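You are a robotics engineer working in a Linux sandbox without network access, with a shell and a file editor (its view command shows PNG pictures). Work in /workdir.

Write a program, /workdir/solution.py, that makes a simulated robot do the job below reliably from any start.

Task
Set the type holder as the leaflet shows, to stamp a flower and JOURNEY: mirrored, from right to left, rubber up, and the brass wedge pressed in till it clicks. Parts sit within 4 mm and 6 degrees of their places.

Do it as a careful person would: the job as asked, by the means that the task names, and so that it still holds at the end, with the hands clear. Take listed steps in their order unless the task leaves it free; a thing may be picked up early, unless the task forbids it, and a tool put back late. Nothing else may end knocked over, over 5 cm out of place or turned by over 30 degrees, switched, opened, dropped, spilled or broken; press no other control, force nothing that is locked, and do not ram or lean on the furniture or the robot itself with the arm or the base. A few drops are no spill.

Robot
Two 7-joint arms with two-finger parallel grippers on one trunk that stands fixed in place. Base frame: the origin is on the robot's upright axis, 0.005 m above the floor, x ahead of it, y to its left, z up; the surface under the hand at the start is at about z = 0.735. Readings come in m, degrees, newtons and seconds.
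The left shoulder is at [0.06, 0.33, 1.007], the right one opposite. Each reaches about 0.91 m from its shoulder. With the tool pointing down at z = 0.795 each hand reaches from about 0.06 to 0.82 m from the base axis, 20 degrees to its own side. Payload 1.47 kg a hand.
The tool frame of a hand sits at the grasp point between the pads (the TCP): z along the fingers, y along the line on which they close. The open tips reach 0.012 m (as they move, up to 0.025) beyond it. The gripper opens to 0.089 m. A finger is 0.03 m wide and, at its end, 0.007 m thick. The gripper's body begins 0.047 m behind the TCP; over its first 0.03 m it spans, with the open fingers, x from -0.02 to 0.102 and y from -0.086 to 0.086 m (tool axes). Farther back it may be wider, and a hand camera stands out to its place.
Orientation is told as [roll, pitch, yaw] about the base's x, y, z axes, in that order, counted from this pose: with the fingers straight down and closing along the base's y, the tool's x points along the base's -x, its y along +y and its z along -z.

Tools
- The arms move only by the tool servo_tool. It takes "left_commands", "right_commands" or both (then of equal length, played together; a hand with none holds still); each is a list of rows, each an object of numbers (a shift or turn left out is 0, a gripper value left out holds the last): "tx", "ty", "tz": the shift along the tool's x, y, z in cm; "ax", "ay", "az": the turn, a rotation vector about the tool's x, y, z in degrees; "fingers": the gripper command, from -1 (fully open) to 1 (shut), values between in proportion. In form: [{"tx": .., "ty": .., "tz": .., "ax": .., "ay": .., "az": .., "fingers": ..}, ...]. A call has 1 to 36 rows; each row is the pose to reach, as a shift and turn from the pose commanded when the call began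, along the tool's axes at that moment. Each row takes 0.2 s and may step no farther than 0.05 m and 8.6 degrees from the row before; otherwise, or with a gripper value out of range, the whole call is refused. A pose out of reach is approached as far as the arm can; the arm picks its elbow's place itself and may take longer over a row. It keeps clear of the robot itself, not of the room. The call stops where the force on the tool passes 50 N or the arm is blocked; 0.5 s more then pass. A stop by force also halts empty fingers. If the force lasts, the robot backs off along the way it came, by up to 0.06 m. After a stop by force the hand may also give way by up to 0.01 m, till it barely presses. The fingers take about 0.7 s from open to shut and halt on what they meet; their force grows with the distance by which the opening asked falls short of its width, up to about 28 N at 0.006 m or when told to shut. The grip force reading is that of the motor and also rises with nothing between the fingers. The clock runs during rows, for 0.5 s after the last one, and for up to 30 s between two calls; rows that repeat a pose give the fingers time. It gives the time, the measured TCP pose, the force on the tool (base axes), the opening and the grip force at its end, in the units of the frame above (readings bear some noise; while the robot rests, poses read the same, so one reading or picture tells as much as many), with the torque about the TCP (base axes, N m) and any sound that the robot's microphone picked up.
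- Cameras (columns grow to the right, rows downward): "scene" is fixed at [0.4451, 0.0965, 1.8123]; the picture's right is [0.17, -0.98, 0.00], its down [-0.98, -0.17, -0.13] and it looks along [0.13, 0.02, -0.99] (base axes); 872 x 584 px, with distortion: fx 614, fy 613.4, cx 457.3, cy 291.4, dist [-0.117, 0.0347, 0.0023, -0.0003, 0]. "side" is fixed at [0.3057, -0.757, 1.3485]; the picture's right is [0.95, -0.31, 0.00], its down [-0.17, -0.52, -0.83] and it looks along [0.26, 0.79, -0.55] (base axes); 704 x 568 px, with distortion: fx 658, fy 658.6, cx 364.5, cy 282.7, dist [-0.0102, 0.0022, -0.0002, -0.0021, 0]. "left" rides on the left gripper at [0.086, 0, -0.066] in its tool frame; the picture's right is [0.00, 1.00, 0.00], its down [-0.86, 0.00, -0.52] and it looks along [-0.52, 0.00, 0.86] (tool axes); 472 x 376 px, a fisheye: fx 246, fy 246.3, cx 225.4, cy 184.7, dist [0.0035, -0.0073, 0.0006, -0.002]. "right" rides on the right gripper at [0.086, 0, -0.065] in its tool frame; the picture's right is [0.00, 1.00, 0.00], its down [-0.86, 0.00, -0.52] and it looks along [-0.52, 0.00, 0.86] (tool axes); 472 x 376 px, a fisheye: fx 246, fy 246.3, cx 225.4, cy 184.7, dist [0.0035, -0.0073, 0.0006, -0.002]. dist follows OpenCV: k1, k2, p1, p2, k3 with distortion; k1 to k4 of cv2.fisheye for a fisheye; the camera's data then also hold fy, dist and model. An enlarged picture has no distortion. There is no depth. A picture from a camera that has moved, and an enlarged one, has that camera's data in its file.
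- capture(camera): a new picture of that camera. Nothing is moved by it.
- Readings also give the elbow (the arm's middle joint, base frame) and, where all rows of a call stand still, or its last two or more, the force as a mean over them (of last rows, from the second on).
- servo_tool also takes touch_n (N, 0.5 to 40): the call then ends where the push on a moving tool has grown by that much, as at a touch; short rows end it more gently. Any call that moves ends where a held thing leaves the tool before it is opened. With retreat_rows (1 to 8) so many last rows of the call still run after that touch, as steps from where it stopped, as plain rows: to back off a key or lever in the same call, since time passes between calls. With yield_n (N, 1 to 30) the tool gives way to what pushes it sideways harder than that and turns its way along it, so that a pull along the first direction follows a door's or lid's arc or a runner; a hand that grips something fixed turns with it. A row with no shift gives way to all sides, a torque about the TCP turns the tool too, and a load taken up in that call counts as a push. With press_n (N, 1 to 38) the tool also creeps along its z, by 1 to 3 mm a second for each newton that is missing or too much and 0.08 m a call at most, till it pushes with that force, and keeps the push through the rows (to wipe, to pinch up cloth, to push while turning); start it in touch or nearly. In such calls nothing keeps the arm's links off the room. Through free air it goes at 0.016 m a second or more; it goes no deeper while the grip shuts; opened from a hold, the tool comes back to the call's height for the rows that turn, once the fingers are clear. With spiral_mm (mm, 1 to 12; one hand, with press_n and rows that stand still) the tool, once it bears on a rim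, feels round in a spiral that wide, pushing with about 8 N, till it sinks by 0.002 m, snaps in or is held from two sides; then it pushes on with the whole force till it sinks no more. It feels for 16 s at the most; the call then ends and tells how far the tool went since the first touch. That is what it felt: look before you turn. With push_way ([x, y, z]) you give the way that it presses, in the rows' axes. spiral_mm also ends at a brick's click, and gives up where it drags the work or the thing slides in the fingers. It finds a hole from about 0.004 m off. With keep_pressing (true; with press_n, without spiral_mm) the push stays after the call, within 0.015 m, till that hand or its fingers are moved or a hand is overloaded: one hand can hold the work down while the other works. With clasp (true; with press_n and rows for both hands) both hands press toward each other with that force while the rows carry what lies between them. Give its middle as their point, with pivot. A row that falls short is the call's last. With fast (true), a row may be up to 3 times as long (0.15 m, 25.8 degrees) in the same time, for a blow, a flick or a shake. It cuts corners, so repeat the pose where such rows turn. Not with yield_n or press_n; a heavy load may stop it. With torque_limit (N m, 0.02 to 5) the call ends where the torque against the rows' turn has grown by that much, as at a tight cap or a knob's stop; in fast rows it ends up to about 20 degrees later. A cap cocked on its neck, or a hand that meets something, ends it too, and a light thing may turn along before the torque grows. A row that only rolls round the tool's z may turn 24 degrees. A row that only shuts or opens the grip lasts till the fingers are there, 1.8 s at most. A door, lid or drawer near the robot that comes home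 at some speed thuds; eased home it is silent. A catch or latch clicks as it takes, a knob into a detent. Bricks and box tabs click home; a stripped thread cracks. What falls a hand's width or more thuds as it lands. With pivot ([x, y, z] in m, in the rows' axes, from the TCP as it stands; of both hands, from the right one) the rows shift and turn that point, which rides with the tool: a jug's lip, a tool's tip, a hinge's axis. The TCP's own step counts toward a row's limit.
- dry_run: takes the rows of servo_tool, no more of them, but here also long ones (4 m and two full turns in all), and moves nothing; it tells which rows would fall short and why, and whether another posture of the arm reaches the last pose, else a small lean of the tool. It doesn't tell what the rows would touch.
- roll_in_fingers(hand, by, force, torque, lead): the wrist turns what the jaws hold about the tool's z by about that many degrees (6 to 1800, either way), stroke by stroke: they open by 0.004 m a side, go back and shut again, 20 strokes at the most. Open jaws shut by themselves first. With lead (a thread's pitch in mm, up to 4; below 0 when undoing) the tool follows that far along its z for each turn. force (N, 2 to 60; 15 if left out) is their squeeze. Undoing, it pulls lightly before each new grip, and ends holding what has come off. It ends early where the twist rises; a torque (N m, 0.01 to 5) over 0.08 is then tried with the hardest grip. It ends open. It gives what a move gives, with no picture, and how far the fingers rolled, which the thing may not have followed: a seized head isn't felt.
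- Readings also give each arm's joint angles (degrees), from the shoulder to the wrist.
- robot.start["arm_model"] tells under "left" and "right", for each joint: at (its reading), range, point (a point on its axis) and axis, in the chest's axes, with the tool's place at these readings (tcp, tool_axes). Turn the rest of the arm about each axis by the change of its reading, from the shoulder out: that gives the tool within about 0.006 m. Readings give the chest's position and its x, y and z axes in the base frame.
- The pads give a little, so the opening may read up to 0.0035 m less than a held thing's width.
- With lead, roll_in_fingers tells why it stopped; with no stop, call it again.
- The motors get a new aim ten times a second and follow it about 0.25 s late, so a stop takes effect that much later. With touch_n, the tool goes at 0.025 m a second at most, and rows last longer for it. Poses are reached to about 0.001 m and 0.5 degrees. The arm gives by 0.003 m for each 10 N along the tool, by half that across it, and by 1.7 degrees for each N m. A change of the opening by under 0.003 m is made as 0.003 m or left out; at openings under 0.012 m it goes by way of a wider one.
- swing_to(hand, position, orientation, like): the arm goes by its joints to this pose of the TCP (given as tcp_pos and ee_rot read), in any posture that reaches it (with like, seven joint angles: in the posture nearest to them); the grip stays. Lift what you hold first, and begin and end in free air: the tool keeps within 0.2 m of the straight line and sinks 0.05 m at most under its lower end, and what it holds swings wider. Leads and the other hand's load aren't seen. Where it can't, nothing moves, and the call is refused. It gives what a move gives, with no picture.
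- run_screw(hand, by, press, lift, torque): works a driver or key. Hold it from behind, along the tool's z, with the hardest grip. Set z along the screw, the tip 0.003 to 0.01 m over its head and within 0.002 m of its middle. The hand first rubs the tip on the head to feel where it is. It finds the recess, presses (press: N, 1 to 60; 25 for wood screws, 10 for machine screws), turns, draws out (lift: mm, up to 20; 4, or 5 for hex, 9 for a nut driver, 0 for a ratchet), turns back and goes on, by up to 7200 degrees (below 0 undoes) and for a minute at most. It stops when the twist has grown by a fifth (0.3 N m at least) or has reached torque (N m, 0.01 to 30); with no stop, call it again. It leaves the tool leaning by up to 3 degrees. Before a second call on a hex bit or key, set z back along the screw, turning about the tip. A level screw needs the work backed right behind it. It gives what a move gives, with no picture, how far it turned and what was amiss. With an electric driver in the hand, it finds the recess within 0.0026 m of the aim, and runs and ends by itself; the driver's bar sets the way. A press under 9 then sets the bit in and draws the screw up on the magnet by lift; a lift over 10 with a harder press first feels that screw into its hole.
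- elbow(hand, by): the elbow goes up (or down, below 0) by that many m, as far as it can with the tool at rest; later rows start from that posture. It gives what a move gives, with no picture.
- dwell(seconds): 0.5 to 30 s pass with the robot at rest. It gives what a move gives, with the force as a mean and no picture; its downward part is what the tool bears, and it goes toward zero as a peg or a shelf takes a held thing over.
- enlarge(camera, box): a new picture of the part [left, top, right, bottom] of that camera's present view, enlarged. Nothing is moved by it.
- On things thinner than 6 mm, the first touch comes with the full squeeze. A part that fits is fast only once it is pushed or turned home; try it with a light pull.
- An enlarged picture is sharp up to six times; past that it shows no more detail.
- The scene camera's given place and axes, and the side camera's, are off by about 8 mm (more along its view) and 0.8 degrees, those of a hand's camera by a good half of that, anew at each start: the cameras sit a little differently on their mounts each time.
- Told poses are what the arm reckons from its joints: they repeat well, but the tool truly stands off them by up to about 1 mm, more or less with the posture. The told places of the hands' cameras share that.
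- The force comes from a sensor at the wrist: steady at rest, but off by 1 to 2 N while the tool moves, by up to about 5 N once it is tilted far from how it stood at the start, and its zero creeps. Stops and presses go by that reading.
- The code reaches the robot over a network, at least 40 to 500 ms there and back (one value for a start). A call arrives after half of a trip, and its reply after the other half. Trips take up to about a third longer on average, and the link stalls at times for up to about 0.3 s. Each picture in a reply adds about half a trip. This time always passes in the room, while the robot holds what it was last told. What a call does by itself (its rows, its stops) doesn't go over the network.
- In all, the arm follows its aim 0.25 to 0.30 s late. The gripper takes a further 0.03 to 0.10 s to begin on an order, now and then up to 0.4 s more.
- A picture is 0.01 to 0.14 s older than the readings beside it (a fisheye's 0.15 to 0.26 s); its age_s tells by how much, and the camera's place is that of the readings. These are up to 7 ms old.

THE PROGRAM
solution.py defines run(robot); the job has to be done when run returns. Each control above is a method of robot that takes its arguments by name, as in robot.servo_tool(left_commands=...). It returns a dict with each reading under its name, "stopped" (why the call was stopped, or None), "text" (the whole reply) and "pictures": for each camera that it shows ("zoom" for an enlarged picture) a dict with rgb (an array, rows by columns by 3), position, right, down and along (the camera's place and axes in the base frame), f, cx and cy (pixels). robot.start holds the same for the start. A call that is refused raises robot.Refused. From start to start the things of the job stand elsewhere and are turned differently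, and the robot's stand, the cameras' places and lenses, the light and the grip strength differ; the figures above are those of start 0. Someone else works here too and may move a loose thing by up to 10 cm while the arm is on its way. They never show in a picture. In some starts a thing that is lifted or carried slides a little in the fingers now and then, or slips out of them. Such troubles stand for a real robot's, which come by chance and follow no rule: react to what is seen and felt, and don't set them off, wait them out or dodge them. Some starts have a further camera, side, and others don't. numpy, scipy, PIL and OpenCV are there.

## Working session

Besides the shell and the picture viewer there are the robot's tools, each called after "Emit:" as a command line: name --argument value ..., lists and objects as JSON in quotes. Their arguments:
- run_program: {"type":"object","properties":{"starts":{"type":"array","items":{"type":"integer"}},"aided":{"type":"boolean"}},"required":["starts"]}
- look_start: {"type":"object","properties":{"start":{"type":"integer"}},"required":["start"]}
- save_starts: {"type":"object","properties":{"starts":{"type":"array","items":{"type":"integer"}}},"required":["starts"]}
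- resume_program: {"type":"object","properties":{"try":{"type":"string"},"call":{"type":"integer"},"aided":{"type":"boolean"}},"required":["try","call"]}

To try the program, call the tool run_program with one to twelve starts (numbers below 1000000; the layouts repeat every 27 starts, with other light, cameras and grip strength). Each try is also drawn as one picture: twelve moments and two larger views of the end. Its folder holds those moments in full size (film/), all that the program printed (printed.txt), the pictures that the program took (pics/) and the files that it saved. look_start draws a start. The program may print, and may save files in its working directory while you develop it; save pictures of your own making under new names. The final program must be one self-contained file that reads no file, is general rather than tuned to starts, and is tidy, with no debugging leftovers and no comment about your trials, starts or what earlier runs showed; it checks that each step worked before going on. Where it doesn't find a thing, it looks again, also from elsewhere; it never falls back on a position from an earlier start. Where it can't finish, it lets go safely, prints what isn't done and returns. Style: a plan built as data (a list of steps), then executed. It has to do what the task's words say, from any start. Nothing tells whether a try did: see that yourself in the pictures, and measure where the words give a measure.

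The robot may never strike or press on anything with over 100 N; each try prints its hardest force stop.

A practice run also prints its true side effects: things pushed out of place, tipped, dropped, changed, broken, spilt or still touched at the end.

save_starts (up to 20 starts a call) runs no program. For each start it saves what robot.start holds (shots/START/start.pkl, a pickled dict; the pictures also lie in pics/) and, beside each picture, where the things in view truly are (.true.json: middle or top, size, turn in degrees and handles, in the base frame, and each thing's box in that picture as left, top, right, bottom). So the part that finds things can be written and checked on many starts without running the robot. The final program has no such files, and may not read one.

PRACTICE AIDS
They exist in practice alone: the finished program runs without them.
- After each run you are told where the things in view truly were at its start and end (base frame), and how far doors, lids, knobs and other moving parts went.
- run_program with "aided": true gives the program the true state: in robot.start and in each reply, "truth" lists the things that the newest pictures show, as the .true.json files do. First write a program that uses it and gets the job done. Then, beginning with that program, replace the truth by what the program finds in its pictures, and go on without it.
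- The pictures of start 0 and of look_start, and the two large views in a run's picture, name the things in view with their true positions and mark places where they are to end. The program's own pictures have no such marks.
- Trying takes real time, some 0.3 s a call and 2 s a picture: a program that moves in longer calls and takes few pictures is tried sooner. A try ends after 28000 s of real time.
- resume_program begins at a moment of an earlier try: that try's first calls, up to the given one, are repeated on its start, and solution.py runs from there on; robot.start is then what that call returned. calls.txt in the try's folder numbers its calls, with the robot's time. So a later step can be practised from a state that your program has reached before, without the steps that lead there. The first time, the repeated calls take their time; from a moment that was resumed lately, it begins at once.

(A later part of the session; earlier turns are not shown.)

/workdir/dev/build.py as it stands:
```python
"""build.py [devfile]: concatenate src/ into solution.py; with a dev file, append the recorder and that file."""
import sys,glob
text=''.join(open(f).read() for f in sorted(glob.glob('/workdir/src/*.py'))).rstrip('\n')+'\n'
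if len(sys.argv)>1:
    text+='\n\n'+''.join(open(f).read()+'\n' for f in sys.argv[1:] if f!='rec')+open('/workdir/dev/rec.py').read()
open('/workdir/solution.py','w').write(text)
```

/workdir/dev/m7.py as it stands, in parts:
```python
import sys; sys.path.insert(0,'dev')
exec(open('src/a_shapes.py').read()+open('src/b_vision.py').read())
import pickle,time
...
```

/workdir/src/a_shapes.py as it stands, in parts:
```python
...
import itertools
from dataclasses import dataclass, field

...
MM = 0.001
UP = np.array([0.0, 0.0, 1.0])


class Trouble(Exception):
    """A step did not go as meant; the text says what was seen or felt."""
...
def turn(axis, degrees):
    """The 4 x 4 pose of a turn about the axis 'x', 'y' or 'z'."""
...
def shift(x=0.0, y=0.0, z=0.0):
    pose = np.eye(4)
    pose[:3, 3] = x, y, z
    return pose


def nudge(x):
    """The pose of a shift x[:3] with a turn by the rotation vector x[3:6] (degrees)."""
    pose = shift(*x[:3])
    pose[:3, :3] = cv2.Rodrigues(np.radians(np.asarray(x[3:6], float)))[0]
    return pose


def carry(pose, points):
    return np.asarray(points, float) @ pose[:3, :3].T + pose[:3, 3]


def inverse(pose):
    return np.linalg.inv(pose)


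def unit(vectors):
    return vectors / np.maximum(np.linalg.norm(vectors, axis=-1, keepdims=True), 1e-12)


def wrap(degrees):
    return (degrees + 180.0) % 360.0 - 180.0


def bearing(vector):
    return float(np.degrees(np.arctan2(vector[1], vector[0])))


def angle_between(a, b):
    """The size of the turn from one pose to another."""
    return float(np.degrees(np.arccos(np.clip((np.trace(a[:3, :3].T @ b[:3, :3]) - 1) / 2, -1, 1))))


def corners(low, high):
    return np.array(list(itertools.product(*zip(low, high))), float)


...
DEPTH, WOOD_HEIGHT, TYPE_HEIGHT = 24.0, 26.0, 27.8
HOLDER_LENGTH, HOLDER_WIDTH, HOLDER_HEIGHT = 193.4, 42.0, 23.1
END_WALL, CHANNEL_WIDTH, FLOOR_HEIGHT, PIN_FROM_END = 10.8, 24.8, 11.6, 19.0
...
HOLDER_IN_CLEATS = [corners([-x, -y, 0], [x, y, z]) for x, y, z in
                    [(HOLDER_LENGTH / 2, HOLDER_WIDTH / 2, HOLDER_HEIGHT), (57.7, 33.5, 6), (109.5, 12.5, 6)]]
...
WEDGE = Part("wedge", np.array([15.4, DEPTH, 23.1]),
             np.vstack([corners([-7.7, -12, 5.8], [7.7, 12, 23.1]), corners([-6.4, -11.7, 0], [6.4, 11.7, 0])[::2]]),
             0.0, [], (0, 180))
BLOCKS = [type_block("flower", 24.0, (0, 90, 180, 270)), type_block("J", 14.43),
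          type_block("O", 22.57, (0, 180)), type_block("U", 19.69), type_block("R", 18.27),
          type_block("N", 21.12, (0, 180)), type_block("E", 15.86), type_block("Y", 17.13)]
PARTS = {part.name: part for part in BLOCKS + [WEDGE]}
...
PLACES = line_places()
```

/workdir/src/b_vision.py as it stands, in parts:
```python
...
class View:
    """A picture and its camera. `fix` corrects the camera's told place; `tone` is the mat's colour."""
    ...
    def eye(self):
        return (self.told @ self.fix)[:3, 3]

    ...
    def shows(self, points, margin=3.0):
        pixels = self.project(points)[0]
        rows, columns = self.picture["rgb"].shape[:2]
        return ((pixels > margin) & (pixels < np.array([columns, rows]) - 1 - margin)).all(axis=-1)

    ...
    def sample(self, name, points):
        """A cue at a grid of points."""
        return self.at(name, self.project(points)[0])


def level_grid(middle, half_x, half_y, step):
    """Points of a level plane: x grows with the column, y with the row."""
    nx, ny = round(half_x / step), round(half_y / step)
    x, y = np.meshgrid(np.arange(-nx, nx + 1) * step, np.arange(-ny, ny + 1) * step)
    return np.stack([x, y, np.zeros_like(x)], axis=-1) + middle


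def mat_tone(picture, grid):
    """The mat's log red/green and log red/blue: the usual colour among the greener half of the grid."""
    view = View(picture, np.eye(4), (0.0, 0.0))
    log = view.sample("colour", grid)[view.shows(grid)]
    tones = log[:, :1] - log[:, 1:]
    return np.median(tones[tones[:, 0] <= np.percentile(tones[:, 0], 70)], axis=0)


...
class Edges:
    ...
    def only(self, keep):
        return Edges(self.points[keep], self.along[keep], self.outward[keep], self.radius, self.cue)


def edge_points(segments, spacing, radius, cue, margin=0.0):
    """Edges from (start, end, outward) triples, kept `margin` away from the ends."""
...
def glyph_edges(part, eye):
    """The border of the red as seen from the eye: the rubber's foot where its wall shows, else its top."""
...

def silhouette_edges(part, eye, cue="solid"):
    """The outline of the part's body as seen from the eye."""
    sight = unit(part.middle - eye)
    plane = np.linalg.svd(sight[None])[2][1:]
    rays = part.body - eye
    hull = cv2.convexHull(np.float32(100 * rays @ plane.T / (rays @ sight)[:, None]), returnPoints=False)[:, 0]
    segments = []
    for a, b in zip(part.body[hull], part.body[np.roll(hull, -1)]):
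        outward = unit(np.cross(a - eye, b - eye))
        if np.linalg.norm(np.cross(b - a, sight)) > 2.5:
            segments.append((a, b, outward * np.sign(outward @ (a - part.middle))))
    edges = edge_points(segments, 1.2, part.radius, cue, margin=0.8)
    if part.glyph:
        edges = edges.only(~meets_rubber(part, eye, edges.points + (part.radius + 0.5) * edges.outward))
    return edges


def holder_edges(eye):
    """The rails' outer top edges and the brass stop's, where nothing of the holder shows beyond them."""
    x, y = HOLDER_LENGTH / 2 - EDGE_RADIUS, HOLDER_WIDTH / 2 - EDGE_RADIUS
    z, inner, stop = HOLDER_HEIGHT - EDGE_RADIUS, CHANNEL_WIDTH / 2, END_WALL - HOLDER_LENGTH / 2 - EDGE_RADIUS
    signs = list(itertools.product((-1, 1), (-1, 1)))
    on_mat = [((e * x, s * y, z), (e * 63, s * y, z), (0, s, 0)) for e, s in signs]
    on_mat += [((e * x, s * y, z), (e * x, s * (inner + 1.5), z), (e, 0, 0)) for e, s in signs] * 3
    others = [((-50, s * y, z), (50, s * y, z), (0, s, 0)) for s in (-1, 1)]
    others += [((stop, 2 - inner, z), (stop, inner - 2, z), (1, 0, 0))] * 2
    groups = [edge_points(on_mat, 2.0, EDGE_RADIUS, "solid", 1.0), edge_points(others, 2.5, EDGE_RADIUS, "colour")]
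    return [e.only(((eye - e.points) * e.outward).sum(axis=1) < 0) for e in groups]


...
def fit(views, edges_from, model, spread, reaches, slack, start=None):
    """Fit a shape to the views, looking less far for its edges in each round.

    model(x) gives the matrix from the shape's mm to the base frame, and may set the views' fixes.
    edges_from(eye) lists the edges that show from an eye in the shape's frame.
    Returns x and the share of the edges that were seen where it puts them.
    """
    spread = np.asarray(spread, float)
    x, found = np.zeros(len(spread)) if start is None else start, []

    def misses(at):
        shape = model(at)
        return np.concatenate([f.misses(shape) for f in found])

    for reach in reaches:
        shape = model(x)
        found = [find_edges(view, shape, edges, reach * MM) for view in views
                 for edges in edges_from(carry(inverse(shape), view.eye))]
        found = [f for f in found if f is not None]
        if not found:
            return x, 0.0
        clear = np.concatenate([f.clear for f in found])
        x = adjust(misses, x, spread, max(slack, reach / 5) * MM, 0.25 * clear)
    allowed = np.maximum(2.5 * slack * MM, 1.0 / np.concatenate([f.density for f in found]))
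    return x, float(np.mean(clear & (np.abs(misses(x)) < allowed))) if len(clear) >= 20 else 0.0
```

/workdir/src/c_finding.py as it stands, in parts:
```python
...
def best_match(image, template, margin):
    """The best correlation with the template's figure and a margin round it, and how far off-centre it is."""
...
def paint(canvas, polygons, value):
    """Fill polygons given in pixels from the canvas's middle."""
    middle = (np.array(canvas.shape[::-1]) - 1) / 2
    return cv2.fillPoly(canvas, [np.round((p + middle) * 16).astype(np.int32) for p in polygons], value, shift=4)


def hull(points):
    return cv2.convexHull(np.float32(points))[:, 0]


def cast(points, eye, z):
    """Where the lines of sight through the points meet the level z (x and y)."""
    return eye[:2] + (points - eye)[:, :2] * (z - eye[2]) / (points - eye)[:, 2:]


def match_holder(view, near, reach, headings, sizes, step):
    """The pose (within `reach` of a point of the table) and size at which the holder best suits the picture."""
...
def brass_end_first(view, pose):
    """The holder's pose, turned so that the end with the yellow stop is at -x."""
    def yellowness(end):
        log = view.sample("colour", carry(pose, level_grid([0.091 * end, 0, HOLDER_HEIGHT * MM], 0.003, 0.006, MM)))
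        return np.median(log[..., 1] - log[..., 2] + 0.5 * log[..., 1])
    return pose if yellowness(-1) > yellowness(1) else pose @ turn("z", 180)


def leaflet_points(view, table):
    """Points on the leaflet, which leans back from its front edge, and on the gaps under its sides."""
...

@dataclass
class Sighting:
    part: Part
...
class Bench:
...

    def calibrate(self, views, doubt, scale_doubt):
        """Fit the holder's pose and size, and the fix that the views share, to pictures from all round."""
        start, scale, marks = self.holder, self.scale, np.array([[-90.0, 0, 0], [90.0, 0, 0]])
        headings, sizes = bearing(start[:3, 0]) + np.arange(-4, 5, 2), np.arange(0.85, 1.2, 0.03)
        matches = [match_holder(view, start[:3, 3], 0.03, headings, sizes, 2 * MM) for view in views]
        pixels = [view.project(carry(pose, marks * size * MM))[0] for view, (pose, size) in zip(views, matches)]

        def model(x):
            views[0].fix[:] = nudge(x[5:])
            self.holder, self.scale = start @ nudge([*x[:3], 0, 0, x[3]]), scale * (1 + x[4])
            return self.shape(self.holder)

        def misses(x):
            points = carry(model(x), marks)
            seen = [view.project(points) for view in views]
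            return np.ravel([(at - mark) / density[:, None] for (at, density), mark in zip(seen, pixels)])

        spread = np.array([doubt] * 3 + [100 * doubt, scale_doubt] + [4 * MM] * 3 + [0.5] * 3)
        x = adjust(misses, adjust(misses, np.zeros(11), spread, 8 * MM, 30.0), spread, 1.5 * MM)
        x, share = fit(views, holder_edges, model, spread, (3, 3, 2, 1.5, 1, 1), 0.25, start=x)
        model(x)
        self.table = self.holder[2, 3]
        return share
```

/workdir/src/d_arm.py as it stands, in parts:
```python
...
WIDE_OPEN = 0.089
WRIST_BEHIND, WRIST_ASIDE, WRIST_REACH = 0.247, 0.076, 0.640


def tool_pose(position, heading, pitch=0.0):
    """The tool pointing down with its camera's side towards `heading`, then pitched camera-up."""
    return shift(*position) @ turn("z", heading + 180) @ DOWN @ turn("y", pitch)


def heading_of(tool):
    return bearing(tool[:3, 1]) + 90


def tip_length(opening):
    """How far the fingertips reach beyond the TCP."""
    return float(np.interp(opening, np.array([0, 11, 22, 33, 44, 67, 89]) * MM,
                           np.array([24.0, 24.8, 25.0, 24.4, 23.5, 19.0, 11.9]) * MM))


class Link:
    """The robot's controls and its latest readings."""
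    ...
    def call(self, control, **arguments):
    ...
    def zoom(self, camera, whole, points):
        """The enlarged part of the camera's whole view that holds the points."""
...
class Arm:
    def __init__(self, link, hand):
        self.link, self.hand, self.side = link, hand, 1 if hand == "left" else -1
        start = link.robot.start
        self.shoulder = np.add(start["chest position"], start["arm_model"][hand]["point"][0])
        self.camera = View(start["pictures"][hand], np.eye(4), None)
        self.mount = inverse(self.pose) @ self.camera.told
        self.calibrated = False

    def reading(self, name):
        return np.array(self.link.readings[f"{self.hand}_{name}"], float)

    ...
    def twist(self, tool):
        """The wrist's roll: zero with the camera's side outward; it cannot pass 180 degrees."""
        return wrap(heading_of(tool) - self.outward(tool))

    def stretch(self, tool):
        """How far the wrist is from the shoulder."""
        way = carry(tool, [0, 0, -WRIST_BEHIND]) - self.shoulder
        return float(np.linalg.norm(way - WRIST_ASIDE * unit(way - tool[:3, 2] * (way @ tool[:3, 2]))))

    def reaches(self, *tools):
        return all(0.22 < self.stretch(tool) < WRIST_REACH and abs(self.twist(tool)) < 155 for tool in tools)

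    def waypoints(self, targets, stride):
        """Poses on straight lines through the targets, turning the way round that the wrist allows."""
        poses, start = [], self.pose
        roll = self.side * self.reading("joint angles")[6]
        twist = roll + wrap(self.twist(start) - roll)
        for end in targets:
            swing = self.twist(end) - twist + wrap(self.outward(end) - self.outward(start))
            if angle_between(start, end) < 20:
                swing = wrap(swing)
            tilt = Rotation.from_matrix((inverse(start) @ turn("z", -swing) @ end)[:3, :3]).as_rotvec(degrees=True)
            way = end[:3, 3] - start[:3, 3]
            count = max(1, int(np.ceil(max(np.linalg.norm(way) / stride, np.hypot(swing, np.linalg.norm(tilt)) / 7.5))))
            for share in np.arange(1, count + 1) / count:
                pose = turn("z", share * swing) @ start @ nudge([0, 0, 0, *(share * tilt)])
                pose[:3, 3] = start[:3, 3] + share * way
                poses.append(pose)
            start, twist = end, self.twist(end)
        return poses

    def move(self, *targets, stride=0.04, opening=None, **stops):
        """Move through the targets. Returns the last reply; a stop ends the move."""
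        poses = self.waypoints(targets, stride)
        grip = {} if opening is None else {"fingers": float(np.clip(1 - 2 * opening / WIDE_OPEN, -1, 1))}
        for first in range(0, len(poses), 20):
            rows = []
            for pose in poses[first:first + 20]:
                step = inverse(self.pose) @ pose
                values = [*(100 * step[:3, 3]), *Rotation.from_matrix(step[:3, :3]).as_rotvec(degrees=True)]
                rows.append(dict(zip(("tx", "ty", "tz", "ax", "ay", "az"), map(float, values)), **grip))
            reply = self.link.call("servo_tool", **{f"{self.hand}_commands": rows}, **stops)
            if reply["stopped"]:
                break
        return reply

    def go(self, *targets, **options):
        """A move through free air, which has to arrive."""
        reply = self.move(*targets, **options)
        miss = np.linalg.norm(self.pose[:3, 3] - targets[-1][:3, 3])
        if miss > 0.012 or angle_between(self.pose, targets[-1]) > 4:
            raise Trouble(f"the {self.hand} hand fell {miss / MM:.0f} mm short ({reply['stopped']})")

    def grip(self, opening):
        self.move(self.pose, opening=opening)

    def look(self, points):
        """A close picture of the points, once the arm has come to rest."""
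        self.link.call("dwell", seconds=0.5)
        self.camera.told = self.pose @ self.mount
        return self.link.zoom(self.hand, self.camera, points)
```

```bash
cd /workdir && python3 - <<'E'
s=open('src/b_vision.py').read()
s=s.replace("""    Returns x and the share of the edges that were seen where it puts them.
""","""    Returns x and, for each edge point, whether it was seen where x puts it.
""")
s=s.replace("            return x, 0.0\n","            return x, np.zeros(1, bool)\n")
s=s.replace("    return x, float(np.mean(clear & (np.abs(misses(x)) < allowed))) if len(clear) >= 20 else 0.0\n","    return x, clear & (np.abs(misses(x)) < allowed)\n")
s=s.replace('''def holder_edges(eye):''','''def top_edges(part, eye):
    """What marks an upright part even against wood: its glyph, or the rim of the wedge's top."""
    if part.glyph:
        return [glyph_edges(part, eye)]
    rim = corners([*-part.size[:2] / 2, part.size[2]], part.size * [0.5, 0.5, 1])[[0, 4, 6, 2]]
    segments = [(a, b, unit((a + b) * [1, 1, 0])) for a, b in zip(rim, np.roll(rim, -1, axis=0))]
    return [edge_points(segments, 1.0, 0.0, "colour", margin=0.8)]


def all_edges(part, eye):
    """What marks a part on the mat, however it lies."""
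    return [silhouette_edges(part, eye)] + ([glyph_edges(part, eye)] if part.glyph else [])


def holder_edges(eye):''')
s=s.replace('def silhouette_edges(part, eye, cue="solid"):','def silhouette_edges(part, eye):').replace('edge_points(segments, 1.2, part.radius, cue, margin=0.8)','edge_points(segments, 1.2, part.radius, "solid", margin=0.8)')
open('src/b_vision.py','w').write(s)

s=open('src/c_finding.py').read()
a=s.index("@dataclass\nclass Sighting"); b=s.index("    def calibrate(")
s=s[:a]+'''def top_points(box, spacing):
    """A grid of points on the top of a level box, given by its corners."""
    a, *others = box[np.argsort(-box[:, 2])[:4]]
    u, v = sorted((other - a for other in others), key=np.linalg.norm)[:2]
    shares = [np.linspace(0, 1, int(np.linalg.norm(side) / spacing) + 2) for side in (u, v)]
    return np.array([a + s * u + t * v for s, t in itertools.product(*shares)])


def is_upright(pose):
    return pose[2, 2] > 0.9


@dataclass
class Sighting:
    """A part's pose as fitted to pictures, and which of its edge points bear it out."""
    pose: np.ndarray
    borne_out: np.ndarray

    @property
    def share(self):
        return self.borne_out.sum() / max(len(self.borne_out), 30)

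    @property
    def evidence(self):
        return int(self.borne_out.sum() - (~self.borne_out).sum())


@dataclass
class Bench:
    """What is known of the table: its height, the kit's size against nominal, and where things are."""
    table: float
    scale: float = 1.0
    holder: np.ndarray = None
    leaflet: np.ndarray = None
    free_spots: list = None
    poses: dict = field(default_factory=dict)

    @property
    def mm(self):
        return self.scale * MM

    def shape(self, pose):
        return pose @ np.diag([self.mm, self.mm, self.mm, 1.0])

    def middle(self, part, pose):
        return carry(self.shape(pose), part.middle)

    def box(self, part, pose, margin=0.0):
        half = part.size / 2 + margin / self.mm
        return carry(self.shape(pose), corners(part.middle - half, part.middle + half))

    def holder_boxes(self):
        return [carry(self.shape(self.holder), box) for box in HOLDER_IN_CLEATS]

    def resting(self, part, face, where, heading):
        """The pose of the part lying on the table on that face, its middle over `where`."""
        height = np.abs(face[2, :3]) @ part.size / 2 * self.mm
        return shift(*where[:2], self.table + height) @ turn("z", heading) @ face @ shift(*-part.middle * self.mm)

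    def turned(self, part, pose, motion):
        """The pose after a motion about the part's middle, given in the base's axes."""
        pivot = shift(*self.middle(part, pose))
        return pivot @ motion @ inverse(pivot) @ pose

    def place(self, part):
        return self.holder @ shift(PLACES[part.name] * self.mm, 0, FLOOR_HEIGHT * self.mm)

    def is_on_table(self, part):
        return self.box(part, self.poses[part.name])[:, 2].min() < self.table + 0.006

    def obstacles(self, part):
        """Points on everything but this part."""
        boxes = [self.box(PARTS[name], pose) for name, pose in self.poses.items() if name != part.name]
        return np.vstack([self.leaflet] + [top_points(box, 0.003) for box in boxes + self.holder_boxes()])

    def match(self, part, view, poses, reach):
        """Of poses about one middle, the one that suits the picture best when shifted by up to `reach`."""
        middle = self.middle(part, poses[0])
        image = view.sample("red", level_grid(middle, reach + 0.032, reach + 0.032, MM))
        matches = []
        for pose in poses:
            shape, template = self.shape(pose), np.zeros((65, 65), np.float32)
            lines = [part.body] + [np.insert(line, 2, TYPE_HEIGHT - 1, axis=1) for line in part.glyph]
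            body, *glyph = [(cast(carry(shape, line), view.eye, middle[2]) - middle[:2]) / MM for line in lines]
            paint(template, [hull(body)], 0.45)
            if glyph and unit(view.eye - middle) @ pose[:3, 2] > 0.1:
                paint(template, glyph, 1.0)
            score, offset = best_match(image, cv2.GaussianBlur(template, (0, 0), 0.7), margin=3)
            matches.append((score, shift(*offset * MM) @ pose))
        return max(matches, key=lambda match: match[0])

    def refine(self, part, views, pose, height_doubt=0.3 * MM):
        """Fit the place and heading of a part that rests on the mat."""
        def moved(x):
            return self.turned(part, pose, nudge([*x[:3], 0, 0, x[3]]))
        x, borne_out = fit(views, lambda eye: all_edges(part, eye), lambda x: self.shape(moved(x)),
                           [3 * MM, 3 * MM, height_doubt, 6], (2.5, 1.5, 0.8, 0.5), 0.15)
        return Sighting(moved(x), borne_out)

    def gauge(self, part, view, pose, spread):
        """Fit an upright part by its top, wherever it is; `spread` is the doubt along and about its axes."""
        top = shift(z=part.size[2] * self.mm)
        sightings = []
        for offset in (0, -3, 3, -6, 6, -9, 9):
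            start = pose @ top @ shift(x=offset * MM)
            x, borne_out = fit([view], lambda eye: top_edges(part, eye),
                               lambda x: self.shape(start @ nudge(x) @ inverse(top)), spread, (2.5, 1.5, 1, 0.6, 0.4), 0.12)
            sightings.append(Sighting(start @ nudge(x) @ inverse(top), borne_out))
            if sightings[-1].share > 0.85:
                break
        return max(sightings, key=lambda sighting: sighting.share)

'''+s[b:]
s=s.replace("        x, share = fit(views, holder_edges,","        x, borne_out = fit(views, holder_edges,").replace("        return share\n","        return borne_out.mean()\n")
s=s.replace("[4 * MM] * 3 + [0.5] * 3","[5 * MM, 5 * MM, 10 * MM] + [0.6] * 3").replace("start[:3, 3], 0.03, headings","start[:3, 3], 0.04, headings")
s=s.replace('''def top_points(''','''def table_map(view, bench):
    """Where things of a part's size lie on the mat, and the freest spots that both arms reach."""
    step = 0.002
    grid = level_grid([0.58, -0.08, bench.table + 0.014], 0.36, 0.6, step)
    warm = cv2.GaussianBlur(view.sample("warm", grid), (0, 0), 0.7)
    holder = np.zeros(warm.shape, np.uint8)
    for box in bench.holder_boxes() + [bench.box(PARTS[name], pose) for name, pose in bench.poses.items()
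                                       if not bench.is_on_table(PARTS[name])]:
        paint(holder, [hull((cast(box, view.eye, grid[0, 0, 2]) - grid.mean(axis=(0, 1))[:2]) / step)], 1)
    things = np.uint8((warm > 0.4) & view.shows(grid) & (cv2.dilate(holder, np.ones((5, 5), np.uint8)) == 0))
    _, labels, sizes, _ = cv2.connectedComponentsWithStats(cv2.morphologyEx(things, cv2.MORPH_OPEN, np.ones((3, 3))))
    small = (labels > 0) & (sizes[labels, cv2.CC_STAT_AREA] * step ** 2 < 0.004)
    fill = cv2.GaussianBlur(np.float32(small), (0, 0), 0.006 / step)
    blobs = []
    while fill.max() > 0.5:
        peak = grid[np.unravel_index(fill.argmax(), fill.shape)]
        fill[np.linalg.norm(grid - peak, axis=2) < 0.018] = 0
        if not len(bench.leaflet) or not within(cast(bench.leaflet, view.eye, peak[2]), peak):
            blobs.append(peak)
    room = cv2.distanceTransform(np.uint8((warm < 0.3) & view.shows(grid) & (holder == 0)), cv2.DIST_L2, 3) * step
    room = np.minimum(room, 0.085) - 0.1 * np.linalg.norm(grid[..., :2] - MEETING_POINT, axis=2)
    spots = []
    for _ in range(6):
        spots.append(grid[np.unravel_index(room.argmax(), room.shape)])
        room[np.linalg.norm(grid - spots[-1], axis=2) < 0.07] = -1
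    return blobs, spots


def top_points(''')
s=s.replace('''def cast(''','''def within(points, point):
    return cv2.pointPolygonTest(hull(points), (float(point[0]), float(point[1])), False) > 0


def cast(''')
open('src/c_finding.py','w').write(s)

s=open('src/a_shapes.py').read()
s=s.replace('UP = np.array([0.0, 0.0, 1.0])\n','UP = np.array([0.0, 0.0, 1.0])\nTABLE_HEIGHT = 0.735           # roughly; it is measured at each start\nMEETING_POINT = (0.42, 0.0)    # both arms reach it with ease\n')
open('src/a_shapes.py','w').write(s)
E
cat > src/e_grasps.py <<'E'
# ------------------------------------------------------------------------------------------------
# Choosing grasps
# ------------------------------------------------------------------------------------------------

CARRY_HEIGHT = 0.052      # of a carried part's foot over the table: clear of the type in the holder
FINGER_WIDTH = 0.030
FINGER_INSET = 1.5 * MM   # the fingers stay this far from the face that meets the line already set
TIP_OVER = 80.0           # a part turned this far settles on its next face


def gripper_boxes(width, opening):
    """Low and high corners of the boxes that a hand fills while it shuts from `opening` to `width`."""
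    tip, inner, outer = tip_length(width) / MM, width / 2 / MM, opening / 2 / MM
    finger = [(-15, inner, tip - 13, 15, outer + 7.5, tip), (-15, inner, tip - 45, 15, outer + 13, tip - 13),
              (-15, inner, -47, 15, outer + 25, tip - 45)]
    boxes = finger + [(x0, -y1, z0, x1, -y0, z1) for x0, y0, z0, x1, y1, z1 in finger]
    boxes += [(-22, -70, -100, 22, 70, -47), (0, -25, -110, 102, 25, -47), (-65, -55, -320, 65, 55, -100)]
    return np.array(boxes).reshape(-1, 2, 3) * MM


def clearance(tool, boxes, obstacles, table):
    """The least distance from the hand to the obstacles and the table."""
    points = carry(inverse(tool), obstacles)[:, None]
    gaps = np.maximum(np.maximum(boxes[:, 0] - points, points - boxes[:, 1]), 0)
    lowest = tool[2, 3] + np.minimum(boxes[:, 0] * tool[2, :3], boxes[:, 1] * tool[2, :3]).sum(axis=1).min()
    return min(np.sqrt((gaps ** 2).sum(axis=2).min()), lowest - table)


@dataclass
class Move:
    """One way to take a part and put it somewhere."""
    arm: Arm
    part: Part
    grasp: np.ndarray     # the tool's pose in the part's frame
    width: float
    opening: float
    goal: np.ndarray      # the part's pose as it is let go
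    outcome: np.ndarray   # its pose once it has settled
    cost: float
    seats: bool = False


def grasps(bench, part, heading, pitch, offsets, bites):
    """Grasps from above with the camera's side towards `heading`: (tool in the part's frame, width, cost)."""
    pose = bench.poses[part.name]
    extent = np.abs((turn("z", -heading) @ pose)[:3, :3]) @ part.size * bench.mm
    width = float(np.abs((turn("z", -heading) @ pose)[1, :3]).round() @ part.size * bench.mm)
    for offset, bite in itertools.product(offsets, bites):
        tips = carry(shift(*bench.middle(part, pose)) @ turn("z", heading), [offset, 0, extent[2] / 2 - bite])
        tool = tool_pose(tips, heading, pitch) @ shift(z=-tip_length(width))
        yield inverse(pose) @ tool, width, 500 * (bites[0] - bite)


def side_headings(pose):
    """The bearings of a resting part's four upright faces."""
    level = pose[:3, np.argmin(np.abs(pose[2, :3]))]
    return bearing(level) + np.arange(4) * 90.0


def seating_moves(bench, part):
    """Straight into the holder. The fingers overhang only towards the brass end, where no type stands yet."""
    pose, full = bench.poses[part.name], min(12.0, FLOOR_HEIGHT + part.size[2] - HOLDER_HEIGHT - 2.5) * bench.mm
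    overhang = FINGER_WIDTH / 2 + FINGER_INSET - part.size[0] / 2 * bench.mm
    for alike, side in itertools.product(part.alike, (-1, 1)):
        goal, heading = bench.place(part) @ turn("z", -alike), bearing(side * (pose @ turn("z", alike))[:3, 0])
        for grasp, width, cost in grasps(bench, part, heading, 0, [-side * overhang], [full, 7 * MM]):
            yield grasp, width, goal, goal, cost


def tipping_moves(bench, part):
    """A quarter turn about the fingers' closing line, which brings the part's top nearer to straight up."""
    pose = bench.poses[part.name]
    for heading in side_headings(pose):
        if turn("z", heading)[:3, 0] @ pose[:3, 2] > 0.9 or pose[2, 2] < -0.9:
            for pitch in (-20, -12):
                for grasp, width, cost in grasps(bench, part, heading, pitch, [6 * MM, 10 * MM], [12 * MM, 9 * MM, 7 * MM]):
                    for spot, way in itertools.product(bench.free_spots, (-90, 90)):
                        poses = [bench.turned(part, pose, turn("z", way) @ turn("y", -angle) @ turn("z", -heading))
                                 for angle in (TIP_OVER, 90)]
                        poses = [shift(*(spot - bench.middle(part, p))[:2], bench.table - bench.box(part, p)[:, 2].min()) @ p
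                                 for p in poses]
                        yield grasp, width, *poses, cost + (pitch + 20) / 4


def shifting_moves(bench, part):
    """To a free spot, lying as it does now. The tool may lean to reach farther."""
    pose = bench.poses[part.name]
    spots = [spot for spot in bench.free_spots if np.linalg.norm((spot - pose[:3, 3])[:2]) > 0.04][:2]
    for heading, pitch in itertools.product(side_headings(pose), (0, 15, 28, 40)):
        for grasp, width, cost in grasps(bench, part, heading, pitch, [0, -11 * MM, 11 * MM], [11 * MM, 6.5 * MM]):
            for spot, way in itertools.product(spots, (-90, 0, 90)):
                goal = bench.turned(part, pose, turn("z", way - heading))
                goal = shift(*(spot - bench.middle(part, goal))[:2], bench.table - bench.box(part, goal)[:, 2].min()) @ goal
                yield grasp, width, goal, goal, cost + pitch / 10 + 100 * abs(carry(inverse(grasp), part.middle * bench.mm)[0])


def choose_move(bench, arms, part):
    """The best move of the first kind that can be made without touching anything else."""
    pose, obstacles = bench.poses[part.name], bench.obstacles(part)
    for kind in (seating_moves if is_upright(pose) else tipping_moves, shifting_moves):
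        moves = []
        for (grasp, width, goal, outcome, cost), arm in itertools.product(kind(bench, part), arms):
            ends = [pose @ grasp, goal @ grasp]
            if not arm.reaches(*ends, *(shift(z=CARRY_HEIGHT) @ end for end in ends)):
                continue
            cost += sum(arm.strain(end) for end in ends) + 3 * (not arm.calibrated)
            cost += 5 * np.linalg.norm(goal[:2, 3] - MEETING_POINT)
            moves += [Move(arm, part, grasp, width, width + play, goal, outcome, cost + extra, kind is seating_moves)
                      for play, extra in ((0.014, 0), (0.007, 2))]
        best = None
        for move in sorted(moves, key=lambda move: move.cost):
            if best and best.cost < move.cost:
                break
            room = clearance(pose @ move.grasp, gripper_boxes(move.width, move.opening), obstacles, bench.table)
            if room > 1.2 * MM and (move.seats or clearance(move.goal @ move.grasp, gripper_boxes(
                    move.width, move.opening), obstacles, bench.table) > 2 * MM):
                move.cost += max(0.0, 5 - room / MM)
                best = move if not best or move.cost < best.cost else best
        if best:
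            return best
    raise Trouble(f"no hand can get at the {part.name}")


E
python3 - <<'E'
s=open('/workdir/src/d_arm.py').read()
s=s.replace('''    def waypoints(''','''    def strain(self, tool):
        """A cost that grows towards the ends of the arm's range."""
        leaning_back = max(0.0, -tool[:2, 2] @ unit((tool[:3, 3] - self.shoulder)[:2]) - 0.5)
        return (self.twist(tool) / 120) ** 2 + max(0.0, self.stretch(tool) - 0.6) / 0.02 + 50 * leaning_back

    def waypoints(''')
s=s.replace('''    def look(self, points):
        """A close picture of the points, once the arm has come to rest."""
        self.link.call("dwell", seconds=0.5)
        self.camera.told = self.pose @ self.mount
        return self.link.zoom(self.hand, self.camera, points)
''','''    def park(self):
        """Rise, and swing out of the scene camera's sight into a plain posture with the elbow up."""
        if np.linalg.norm(self.pose[:3, 3] - self.home[:3, 3]) > 0.01:
            if self.pose[2, 3] < PARK_HEIGHT - 0.02:
                way = self.pose[:3, 3] + 0.3 * (self.shoulder - self.pose[:3, 3]) * [1, 1, 0]
                self.move(tool_pose([*way[:2], PARK_HEIGHT], heading_of(self.pose)), opening=WIDE_OPEN)
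            self.link.call("swing_to", hand=self.hand, position=self.home[:3, 3].tolist(), like=PARK_JOINTS,
                           orientation=[0.0, 0.0, wrap(heading_of(self.home) + 180)])

    def look(self, points):
        """A close picture of the points, once the arm has come to rest."""
        self.link.call("dwell", seconds=0.5)
        self.camera.told = self.pose @ self.mount
        return self.link.zoom(self.hand, self.camera, points)
''')
s=s.replace("        self.calibrated = False\n","        self.home = tool_pose([0.26, 0.5 * self.side, PARK_HEIGHT], 40 * self.side)\n        self.calibrated = False\n")
s=s.replace("WRIST_BEHIND, WRIST_ASIDE, WRIST_REACH = 0.247, 0.076, 0.640\n","WRIST_BEHIND, WRIST_ASIDE, WRIST_REACH = 0.247, 0.076, 0.638\nPARK_HEIGHT, PARK_JOINTS = 0.95, [-40, -45, 0, 155, 0, 70, 0]\n")
open('/workdir/src/d_arm.py','w').write(s)
E
cat > src/f_job.py <<'E'
# ------------------------------------------------------------------------------------------------
# The job
# ------------------------------------------------------------------------------------------------

# Views of the holder for calibration: wrist roll, pitch, distance, and the point looked at along it.
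CALIBRATION_VIEWS = [(0, 0, 0.22, 0.0), (-120, 0, 0.08, 0.04), (-65, 25, 0.08, -0.04), (-40, 0, 0.08, -0.04),
                     (0, 30, 0.20, 0.0), (65, 25, 0.08, 0.04), (120, 0, 0.08, -0.04), (100, 0, 0.20, 0.0)]
IN_HAND_DOUBT = [4 * MM, 1.5 * MM, 4 * MM, 0.3, 5, 1.0]
ENTRY_GAP = 1.3 * MM      # from the neighbour, while a part goes down beside it
TOUCH = 3.0


class Job:
    def __init__(self, robot):
        self.link = Link(robot)
        self.arms = [Arm(self.link, "right"), Arm(self.link, "left")]
        self.bench = Bench(TABLE_HEIGHT)
        self.scene_fix = np.eye(4)
        self.unsure = set()   # parts that don't stand glyph up and were only seen from afar
        self.held = None

    # Looking ------------------------------------------------------------------------------------

    def overview(self):
        self.park()
        picture = self.link.call("capture", camera="scene")["pictures"]["scene"]
        return View(picture, self.scene_fix, mat_tone(picture, level_grid([0.55, 0, self.bench.table], 0.2, 0.35, 0.004)))

    def look_from(self, arm, point, heading, pitch, distance, points, drawn_back=0.1):
        """A picture with the tool aimed at a point, drawn back towards the shoulder if need be, or None."""
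        aimed = tool_pose(point, heading, pitch) @ shift(z=-distance)
        for way in np.arange(0, drawn_back, 0.01):
            tool = shift(*way * unit((arm.shoulder - point) * [1, 1, 0])) @ aimed
            if arm.reaches(tool) and self.clears_leaflet(tool):
                self.travel(arm, tool, opening=WIDE_OPEN)
                return arm.look(points)
        return None

    def clears_leaflet(self, tool):
        obstacles = np.vstack([self.bench.leaflet, np.zeros(3)])
        return clearance(tool, gripper_boxes(WIDE_OPEN, WIDE_OPEN), obstacles, self.bench.table) > 0.015

    def calibrate(self, arm):
        """Find the hand camera's true place from views of the holder. The first arm also measures the holder."""
        bench, first = self.bench, not any(other.calibrated for other in self.arms)
        outward, box = bearing(bench.holder[:3, 3] - arm.shoulder), np.vstack(bench.holder_boxes())
        box += (box - box.mean(axis=0)) * 0.2
        arm.camera.fix[:] = np.eye(4)
        views = [self.look_from(arm, carry(bench.holder, [along, 0, 0.012]), outward + roll, pitch, distance, box)
                 for roll, pitch, distance, along in CALIBRATION_VIEWS]
        views = [view for view in views if view]
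        grid = level_grid(bench.holder[:3, 3], 0.12, 0.15, 0.004)
        arm.camera.tone = np.median([mat_tone(view.picture, grid) for view in views], axis=0)
        measured = replace(bench)
        share = measured.calibrate([View(view.picture, view.fix, arm.camera.tone) for view in views],
                                   *((0.02, 0.03) if first else (1 * MM, 0.002)))
        log("calib", arm.hand, len(views), share, measured.holder[:3, 3], bearing(measured.holder[:3, 0]), measured.scale, arm.camera.fix[:3, 3] / MM)
        if share < 0.6:
            raise Trouble(f"the holder's edges were not clear to the {arm.hand} camera")
        if first:
            self.bench = measured
        arm.calibrated = True

    def measure_holder(self):
        """Find the holder from afar, measure it with a hand camera, and correct the scene camera by it."""
        view, bench = self.overview(), self.bench
        rough, _ = match_holder(view, np.array([0.58, 0, bench.table]), 0.3, range(0, 180, 3), (0.97, 1.04), 3 * MM)
        bench.holder, bench.leaflet = brass_end_first(view, rough), leaflet_points(view, bench.table)
        self.calibrate(min(self.arms, key=lambda arm: np.linalg.norm(arm.shoulder - rough[:3, 3])))
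        view, bench = self.overview(), self.bench
        close = self.link.zoom("scene", view, carry(bench.holder, corners([-0.15, -0.07, 0], [0.15, 0.07, 0])))
        share = replace(bench).calibrate([close], 1e-5, 1e-5)
        log("scene", share, self.scene_fix[:3, 3] / MM)
        if share < 0.5:
            raise Trouble("the holder's edges were not clear to the scene camera")
        bench.holder, bench.leaflet = brass_end_first(close, bench.holder), leaflet_points(view, bench.table)

    def survey(self):
        """Bring the places of the loose parts up to date from the scene camera."""
        view, bench = self.overview(), self.bench
        blobs, bench.free_spots = table_map(view, bench)
        for part in [PARTS[name] for name in bench.poses if bench.is_on_table(PARTS[name])]:
            gaps = [np.linalg.norm((blob - bench.middle(part, bench.poses[part.name]))[:2]) for blob in blobs]
            if gaps and min(gaps) < 0.009:
                del blobs[int(np.argmin(gaps))]
            else:
                del bench.poses[part.name]
        missing = [part for name, part in PARTS.items() if name not in bench.poses]
        close_ups, seen = [], []
        for blob in blobs if missing else []:
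            around = blob + corners([-0.035, -0.035, 0], [0.035, 0.035, 0])
            close = next((close for close in close_ups if close.shows(around).all()), None)
            close_ups.append(close or self.link.zoom("scene", view, around))
            seen.append((blob, close_ups[-1]))
        for faces, needed in ((FACES[:1], 0.7), (FACES, 0.5)):
            found = []
            for part, (blob, close) in itertools.product(missing, seen):
                for face in faces if part.glyph or len(faces) > 1 else []:
                    poses = [bench.resting(part, face, blob, heading) for heading in range(0, 360, 10)]
                    score, pose = bench.match(part, close, poses, 0.01)
                    if score > 0.65:
                        sighting = bench.refine(part, [close], pose, 1.5 * MM)
                        found += [(sighting.share + score, part, face, sighting.pose)] * int(sighting.share > needed)
            for score, part, face, pose in sorted(found, key=lambda entry: -entry[0]):
                middle = bench.middle(part, pose)
                others = [(blob, close) for blob, close in seen if np.linalg.norm((blob - middle)[:2]) > 0.014]
                if part.name not in bench.poses and len(others) < len(seen):
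                    bench.poses[part.name] = bench.resting(part, face, middle, bearing((pose @ inverse(face))[:3, 0]))
                    log("survey", part.name, round(score, 2), middle, round(bearing(pose[:3, 0])), round(pose[2, 2]))
                    seen = others
                    (self.unsure.discard if len(faces) == 1 else self.unsure.add)(part.name)
            missing = [part for part in missing if part.name not in bench.poses]

    def examine(self, part):
        """Tell how a part lies, from close views of its sides."""
        bench, pose = self.bench, self.bench.poses[part.name]
        middle = bench.middle(part, pose)
        arm = min(self.arms, key=lambda arm: np.linalg.norm(arm.shoulder - middle) + 0.1 * (not arm.calibrated))
        if not arm.calibrated:
            self.calibrate(arm)
        headings = sorted(side_headings(pose), key=lambda heading: wrap(heading - bearing(middle - arm.shoulder)))
        views = [self.look_from(arm, middle + 0.02 * turn("z", heading)[:3, 0], heading, 0, 0.075,
                                bench.box(part, pose, 0.012)) for heading in headings]
        views = [view for view in views if view]
        if not views:
            raise Trouble(f"no camera can be brought to the {part.name}")
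        middle = np.mean([bench.middle(part, bench.match(part, view, [pose], 0.012)[1]) for view in views], axis=0)
        sightings = [bench.refine(part, views, bench.resting(part, face, middle, heading))
                     for face in FACES for heading in headings]
        best = max(sightings, key=lambda sighting: sighting.evidence)
        log("examine", part.name, len(views), best.share, sorted([s.evidence for s in sightings])[::-1][:8], bench.middle(part, best.pose), best.pose[:3, 2])
        if best.share < 0.55:
            del bench.poses[part.name]
            raise Trouble(f"the {part.name} was not where the scene camera showed it")
        bench.poses[part.name] = best.pose
        self.unsure.discard(part.name)

    def relocate(self, arm, part):
        """Measure a part from where the hand is; it is forgotten if it is no longer there."""
        bench, pose = self.bench, self.bench.poses[part.name]
        view = arm.look(bench.box(part, pose, 0.012))
        if bench.is_on_table(part):
            poses = [bench.turned(part, pose, turn("z", angle)) for angle in (0, -6, 6, -12, 12)]
            sighting = bench.refine(part, [view], bench.match(part, view, poses, 0.012)[1])
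        else:
            sighting = bench.gauge(part, view, pose, [4 * MM, 1.5 * MM, 2 * MM, 2, 2, 2])
        log("relocate", part.name, round(sighting.share, 2), (sighting.pose - pose)[:3, 3] / MM, angle_between(sighting.pose, pose))
        if sighting.share < 0.6:
            del bench.poses[part.name]
            raise Trouble(f"the {part.name} is not where it was expected")
        bench.poses[part.name] = sighting.pose

    # Moving -------------------------------------------------------------------------------------

    def park(self):
        for arm in self.arms:
            arm.park()

    def travel(self, arm, target, **options):
        """Go through the free air over the parts, turning only where the leaflet is far enough."""
        for other in self.arms:
            if other is not arm:
                other.park()
        front = np.min(self.bench.leaflet[:, 0], initial=np.inf) - 0.05
        ends = [shift(x=front - end[0, 3]) @ end for end in (arm.pose, target) if end[0, 3] > front]
        arm.go(*ends, target, **options)
        self.check_hold()

    def check_hold(self):
        if self.held and self.held.arm.opening < self.held.width - 0.006:
            name, self.held = self.held.part.name, None
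            raise Trouble(f"the {name} is not in the fingers")

    def pick(self, move):
        arm, part, bench = move.arm, move.part, self.bench
        self.travel(arm, shift(z=CARRY_HEIGHT) @ bench.poses[part.name] @ move.grasp, opening=move.opening)
        self.relocate(arm, part)
        tool = bench.poses[part.name] @ move.grasp
        if clearance(tool, gripper_boxes(move.width, move.opening), bench.obstacles(part), bench.table) < 0.5 * MM:
            raise Trouble(f"there is less room round the {part.name} than it seemed")
        arm.go(shift(z=0.03) @ tool)
        arm.go(shift(z=0.016) @ tool)
        if arm.move(tool, stride=0.004, touch_n=TOUCH)["stopped"] and arm.pose[2, 3] > tool[2, 3] + 2 * MM:
            raise Trouble(f"a finger met something beside the {part.name}")
        arm.grip(0.0)
        self.held, pose = move, bench.poses.pop(part.name)
        log("grip", part.name, arm.hand, arm.opening / MM, move.width / MM, (inverse(tool) @ arm.pose)[:3, 3] / MM, arm.reading("force"), arm.reading("joint angles"))
        move.grasp, move.origin = inverse(pose) @ arm.pose, pose
        self.check_hold()
        arm.move(shift(z=0.004) @ arm.pose, shift(z=CARRY_HEIGHT) @ arm.pose, stride=0.02)
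        self.check_hold()

    def release(self):
        move, self.held = self.held, None
        move.arm.grip(move.opening)
        move.arm.move(shift(z=0.02) @ move.arm.pose, shift(z=CARRY_HEIGHT) @ move.arm.pose, stride=0.02)

    def put_down(self, goal, outcome):
        move, arm = self.held, self.held.arm
        tool = goal @ move.grasp
        self.travel(arm, shift(z=CARRY_HEIGHT) @ tool)
        arm.move(shift(z=0.012) @ tool, stride=0.01, touch_n=2 * TOUCH)
        reply = arm.move(shift(z=-0.004) @ tool, stride=MM, touch_n=TOUCH)
        log("put", (arm.pose - tool)[:3, 3] / MM, reply["stopped"], arm.reading("force"), arm.reading("joint angles"))
        self.check_hold()
        self.release()
        self.bench.poses[move.part.name] = outcome

    def sight_holder(self, arm, view):
        """Correct the holder's pose by the stretch of it that shows in front of the fingers."""
        bench, start = self.bench, self.bench.holder
        to_tool = inverse(arm.pose) @ bench.shape(start)

        def edges_from(eye):
            return [edges.only(carry(to_tool, edges.points)[:, 0] > -0.01) for edges in holder_edges(eye)]

        x, borne_out = fit([view], edges_from, lambda x: bench.shape(start @ nudge([x[0], x[1], 0, 0, 0, x[2]])),
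                           [0.5 * MM, MM, 0.5], (1.5, 1, 0.6), 0.15)
        log("holder", x * [1e3, 1e3, 1], borne_out.sum(), len(borne_out))
        return start @ nudge([x[0], x[1], 0, 0, 0, x[2]]) if borne_out.sum() >= 15 else start

    def aim(self, move):
        """Measure the part in the fingers and the holder under it; gives the tool's pose that seats it."""
        arm, part, bench = move.arm, move.part, self.bench
        held = arm.pose @ inverse(move.grasp)
        ahead = carry(arm.pose, corners([0, -0.03, 0], [0.055, 0.03, 0])) * [1, 1, 0] + UP * (bench.table + 0.023)
        view = arm.look(np.vstack([bench.box(part, held, 0.004), ahead]))
        upright = inverse(move.goal) @ bench.place(part) * [[1, 1, 1, 0]] + np.diag([0, 0, 0, 1])
        sighting = bench.gauge(part, view, arm.pose @ inverse(move.grasp), IN_HAND_DOUBT)
        d = inverse(arm.pose @ inverse(move.grasp)) @ sighting.pose
        log("in hand", round(sighting.share, 2), d[:3, 3] / MM, Rotation.from_matrix(d[:3, :3]).as_rotvec(degrees=True))
        if sighting.share < 0.5:
            raise Trouble(f"the {part.name} does not show as it should in the fingers")
        move.grasp = inverse(sighting.pose) @ arm.pose
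        return self.sight_holder(arm, view) @ inverse(bench.holder) @ move.goal @ move.grasp

    def seat(self, move):
        arm, part, bench = move.arm, move.part, self.bench
        depth = (HOLDER_HEIGHT - FLOOR_HEIGHT) * bench.mm
        along = bench.holder[:3, 0]

        def over(tool, height, gap=ENTRY_GAP):
            return shift(*(height * UP - gap * along)) @ tool

        self.travel(arm, over(move.goal @ move.grasp, CARRY_HEIGHT - FLOOR_HEIGHT * bench.mm))
        tool = self.aim(move)
        def report(tag, reply):
            e = inverse(bench.holder)[:3, :3] @ (arm.pose @ inverse(move.grasp) - tool @ inverse(move.grasp))[:3, 3] / MM
            log("  ", tag, e, round(angle_between(arm.pose, tool), 2), "STOP" if reply["stopped"] else "", inverse(bench.holder)[:3, :3] @ arm.reading("force"), [l for l in reply["text"].splitlines() if "sound" in l or "click" in l])
        report("a", arm.move(over(tool, 0.033)))
        report("b", arm.move(over(tool, depth + 0.008), stride=0.003, touch_n=TOUCH))
        report("c", arm.move(over(tool, depth + 0.002), stride=0.002, touch_n=TOUCH))
        reply = arm.move(over(tool, depth - 0.004), stride=MM, touch_n=2 * TOUCH)
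        report("d", reply)
        if arm.pose[2, 3] > tool[2, 3] + depth - 0.002:
            raise Trouble(f"the {part.name} did not go into the channel")
        report("e", arm.move(over(tool, depth - 0.007, 0.0), stride=MM, touch_n=2 * TOUCH))
        report("f", arm.move(over(tool, -0.003, 0.0), stride=MM, touch_n=TOUCH))
        self.check_hold()
        bench.poses[part.name] = arm.pose @ inverse(move.grasp)
        self.release()
        self.relocate(arm, part)
        log("seated", part.name, (inverse(bench.place(part)) @ bench.poses[part.name])[:3, 3] / MM, angle_between(move.goal, bench.poses[part.name]))

    def set_part(self, name):
        part = PARTS[name]
        for _ in range(4):
            self.survey()
            if name not in self.bench.poses:
                raise Trouble(f"the {name} was not found")
            if name in self.unsure:
                self.examine(part)
            move = choose_move(self.bench, self.arms, part)
            log("move", name, move.arm.hand, move.seats, round(move.cost, 1), move.opening, move.goal[:3, 3])
            if not move.arm.calibrated:
                self.calibrate(move.arm)
            self.pick(move)
            if move.seats:
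                return self.seat(move)
            self.put_down(move.goal, move.outcome)
        raise Trouble(f"the {name} could not be brought to the holder")

    def press_wedge(self):
        bench = self.bench
        pose = bench.poses[WEDGE.name]
        top = carry(bench.shape(pose), UP * WEDGE.size[2])
        tips = top - bench.holder[:3, 0] * (FINGER_WIDTH / 2 + FINGER_INSET - WEDGE.size[0] / 2 * bench.mm)
        options = [(arm, tool_pose(tips + UP * tip_length(0), bearing(side * bench.holder[:3, 0]))) for arm in self.arms for side in (-1, 1)]
        arm, tool = min((option for option in options if option[0].reaches(option[1])), key=lambda o: o[0].strain(o[1]) + 3 * (not o[0].calibrated) + 5 * np.linalg.norm(o[0].pose[:3, 3] - tips))
        self.travel(arm, shift(z=0.04) @ tool, opening=0.0)
        arm.go(shift(z=0.008) @ tool)
        arm.move(shift(z=-0.012) @ tool, stride=MM, touch_n=TOUCH)
        log("touch", (arm.pose - tool)[:3, 3] / MM, arm.reading("force"), arm.opening)
        for force in (10, 20, 30, 38):
            reply = self.link.call("servo_tool", **{f"{arm.hand}_commands": [{}] * 10}, press_n=force)
            log("press", force, (arm.pose - tool)[:3, 3] / MM, arm.reading("force"), [l for l in reply["text"].splitlines() if not l.startswith(("left", "right", "chest", "time"))])
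            if "click" in reply["text"]:
                break
        arm.move(shift(z=CARRY_HEIGHT) @ tool)
        arm.grip(0.04)
        bench.poses[WEDGE.name] = bench.place(WEDGE)
        self.relocate(arm, WEDGE)

    def recover(self):
        if self.held:
            move = self.held
            move.arm.move(shift(z=self.bench.table + CARRY_HEIGHT - self.bench.box(move.part, move.arm.pose @ inverse(move.grasp))[:, 2].min()) @ move.arm.pose)
            self.put_down(move.origin, move.origin)
        for arm in self.arms:
            if arm.pose[2, 3] < self.bench.table + 0.085:
                arm.move(shift(z=self.bench.table + 0.09 - arm.pose[2, 3]) @ arm.pose)


@dataclass
class Step:
    text: str
    action: str
    arguments: tuple = ()
    tries: int = 4


PLAN = [Step("measure the holder", "measure_holder"),
        *(Step(f"set the {block.name} block", "set_part", (block.name,)) for block in BLOCKS),
        Step("set the wedge on its pin", "set_part", (WEDGE.name,)),
        Step("press the wedge in", "press_wedge", tries=1),
        Step("take the hands away", "park")]


def run(robot):
    job = Job(robot)
    for number, step in enumerate(PLAN):
        for _ in range(step.tries):
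            try:
                getattr(job, step.action)(*step.arguments)
                break
            except Trouble as trouble:
                print(f"{step.text}: {trouble}")
                job.recover()
        else:
            print("Not done: " + "; ".join(step.text for step in PLAN[number:]))
            return
    print("Done.")
E
sed -i 's/from dataclasses import dataclass, field/from dataclasses import dataclass, field, replace/' src/a_shapes.py
cat > dev/log.py <<'E'
np.set_printoptions(precision=2,suppress=True,linewidth=200)
_LOG=open('log.txt','w')
def log(*a):
    out=[]
    for v in a:
        if isinstance(v,np.ndarray) and v.shape==(3,) and 0.7<v[2]<0.9 and 0.2<v[0]<1 and abs(v[1])<0.7: v=np.array2string(v,precision=4)
        out.append(f'{v:.3f}' if isinstance(v,float) else str(v))
    _LOG.write(' '.join(out)+'\n'); _LOG.flush()
_print=print
def print(*a): _print(*a); log('##',*a)
E
echo 'def log(*a): print(*a)' >> dev/lib.py
python3 dev/build.py dev/log.py && python3 -m pyflakes solution.py 2>&1 | head; python3 -c "import ast;ast.parse(open('solution.py').read())"
```

```text
python3.13: No module named pyflakes
```

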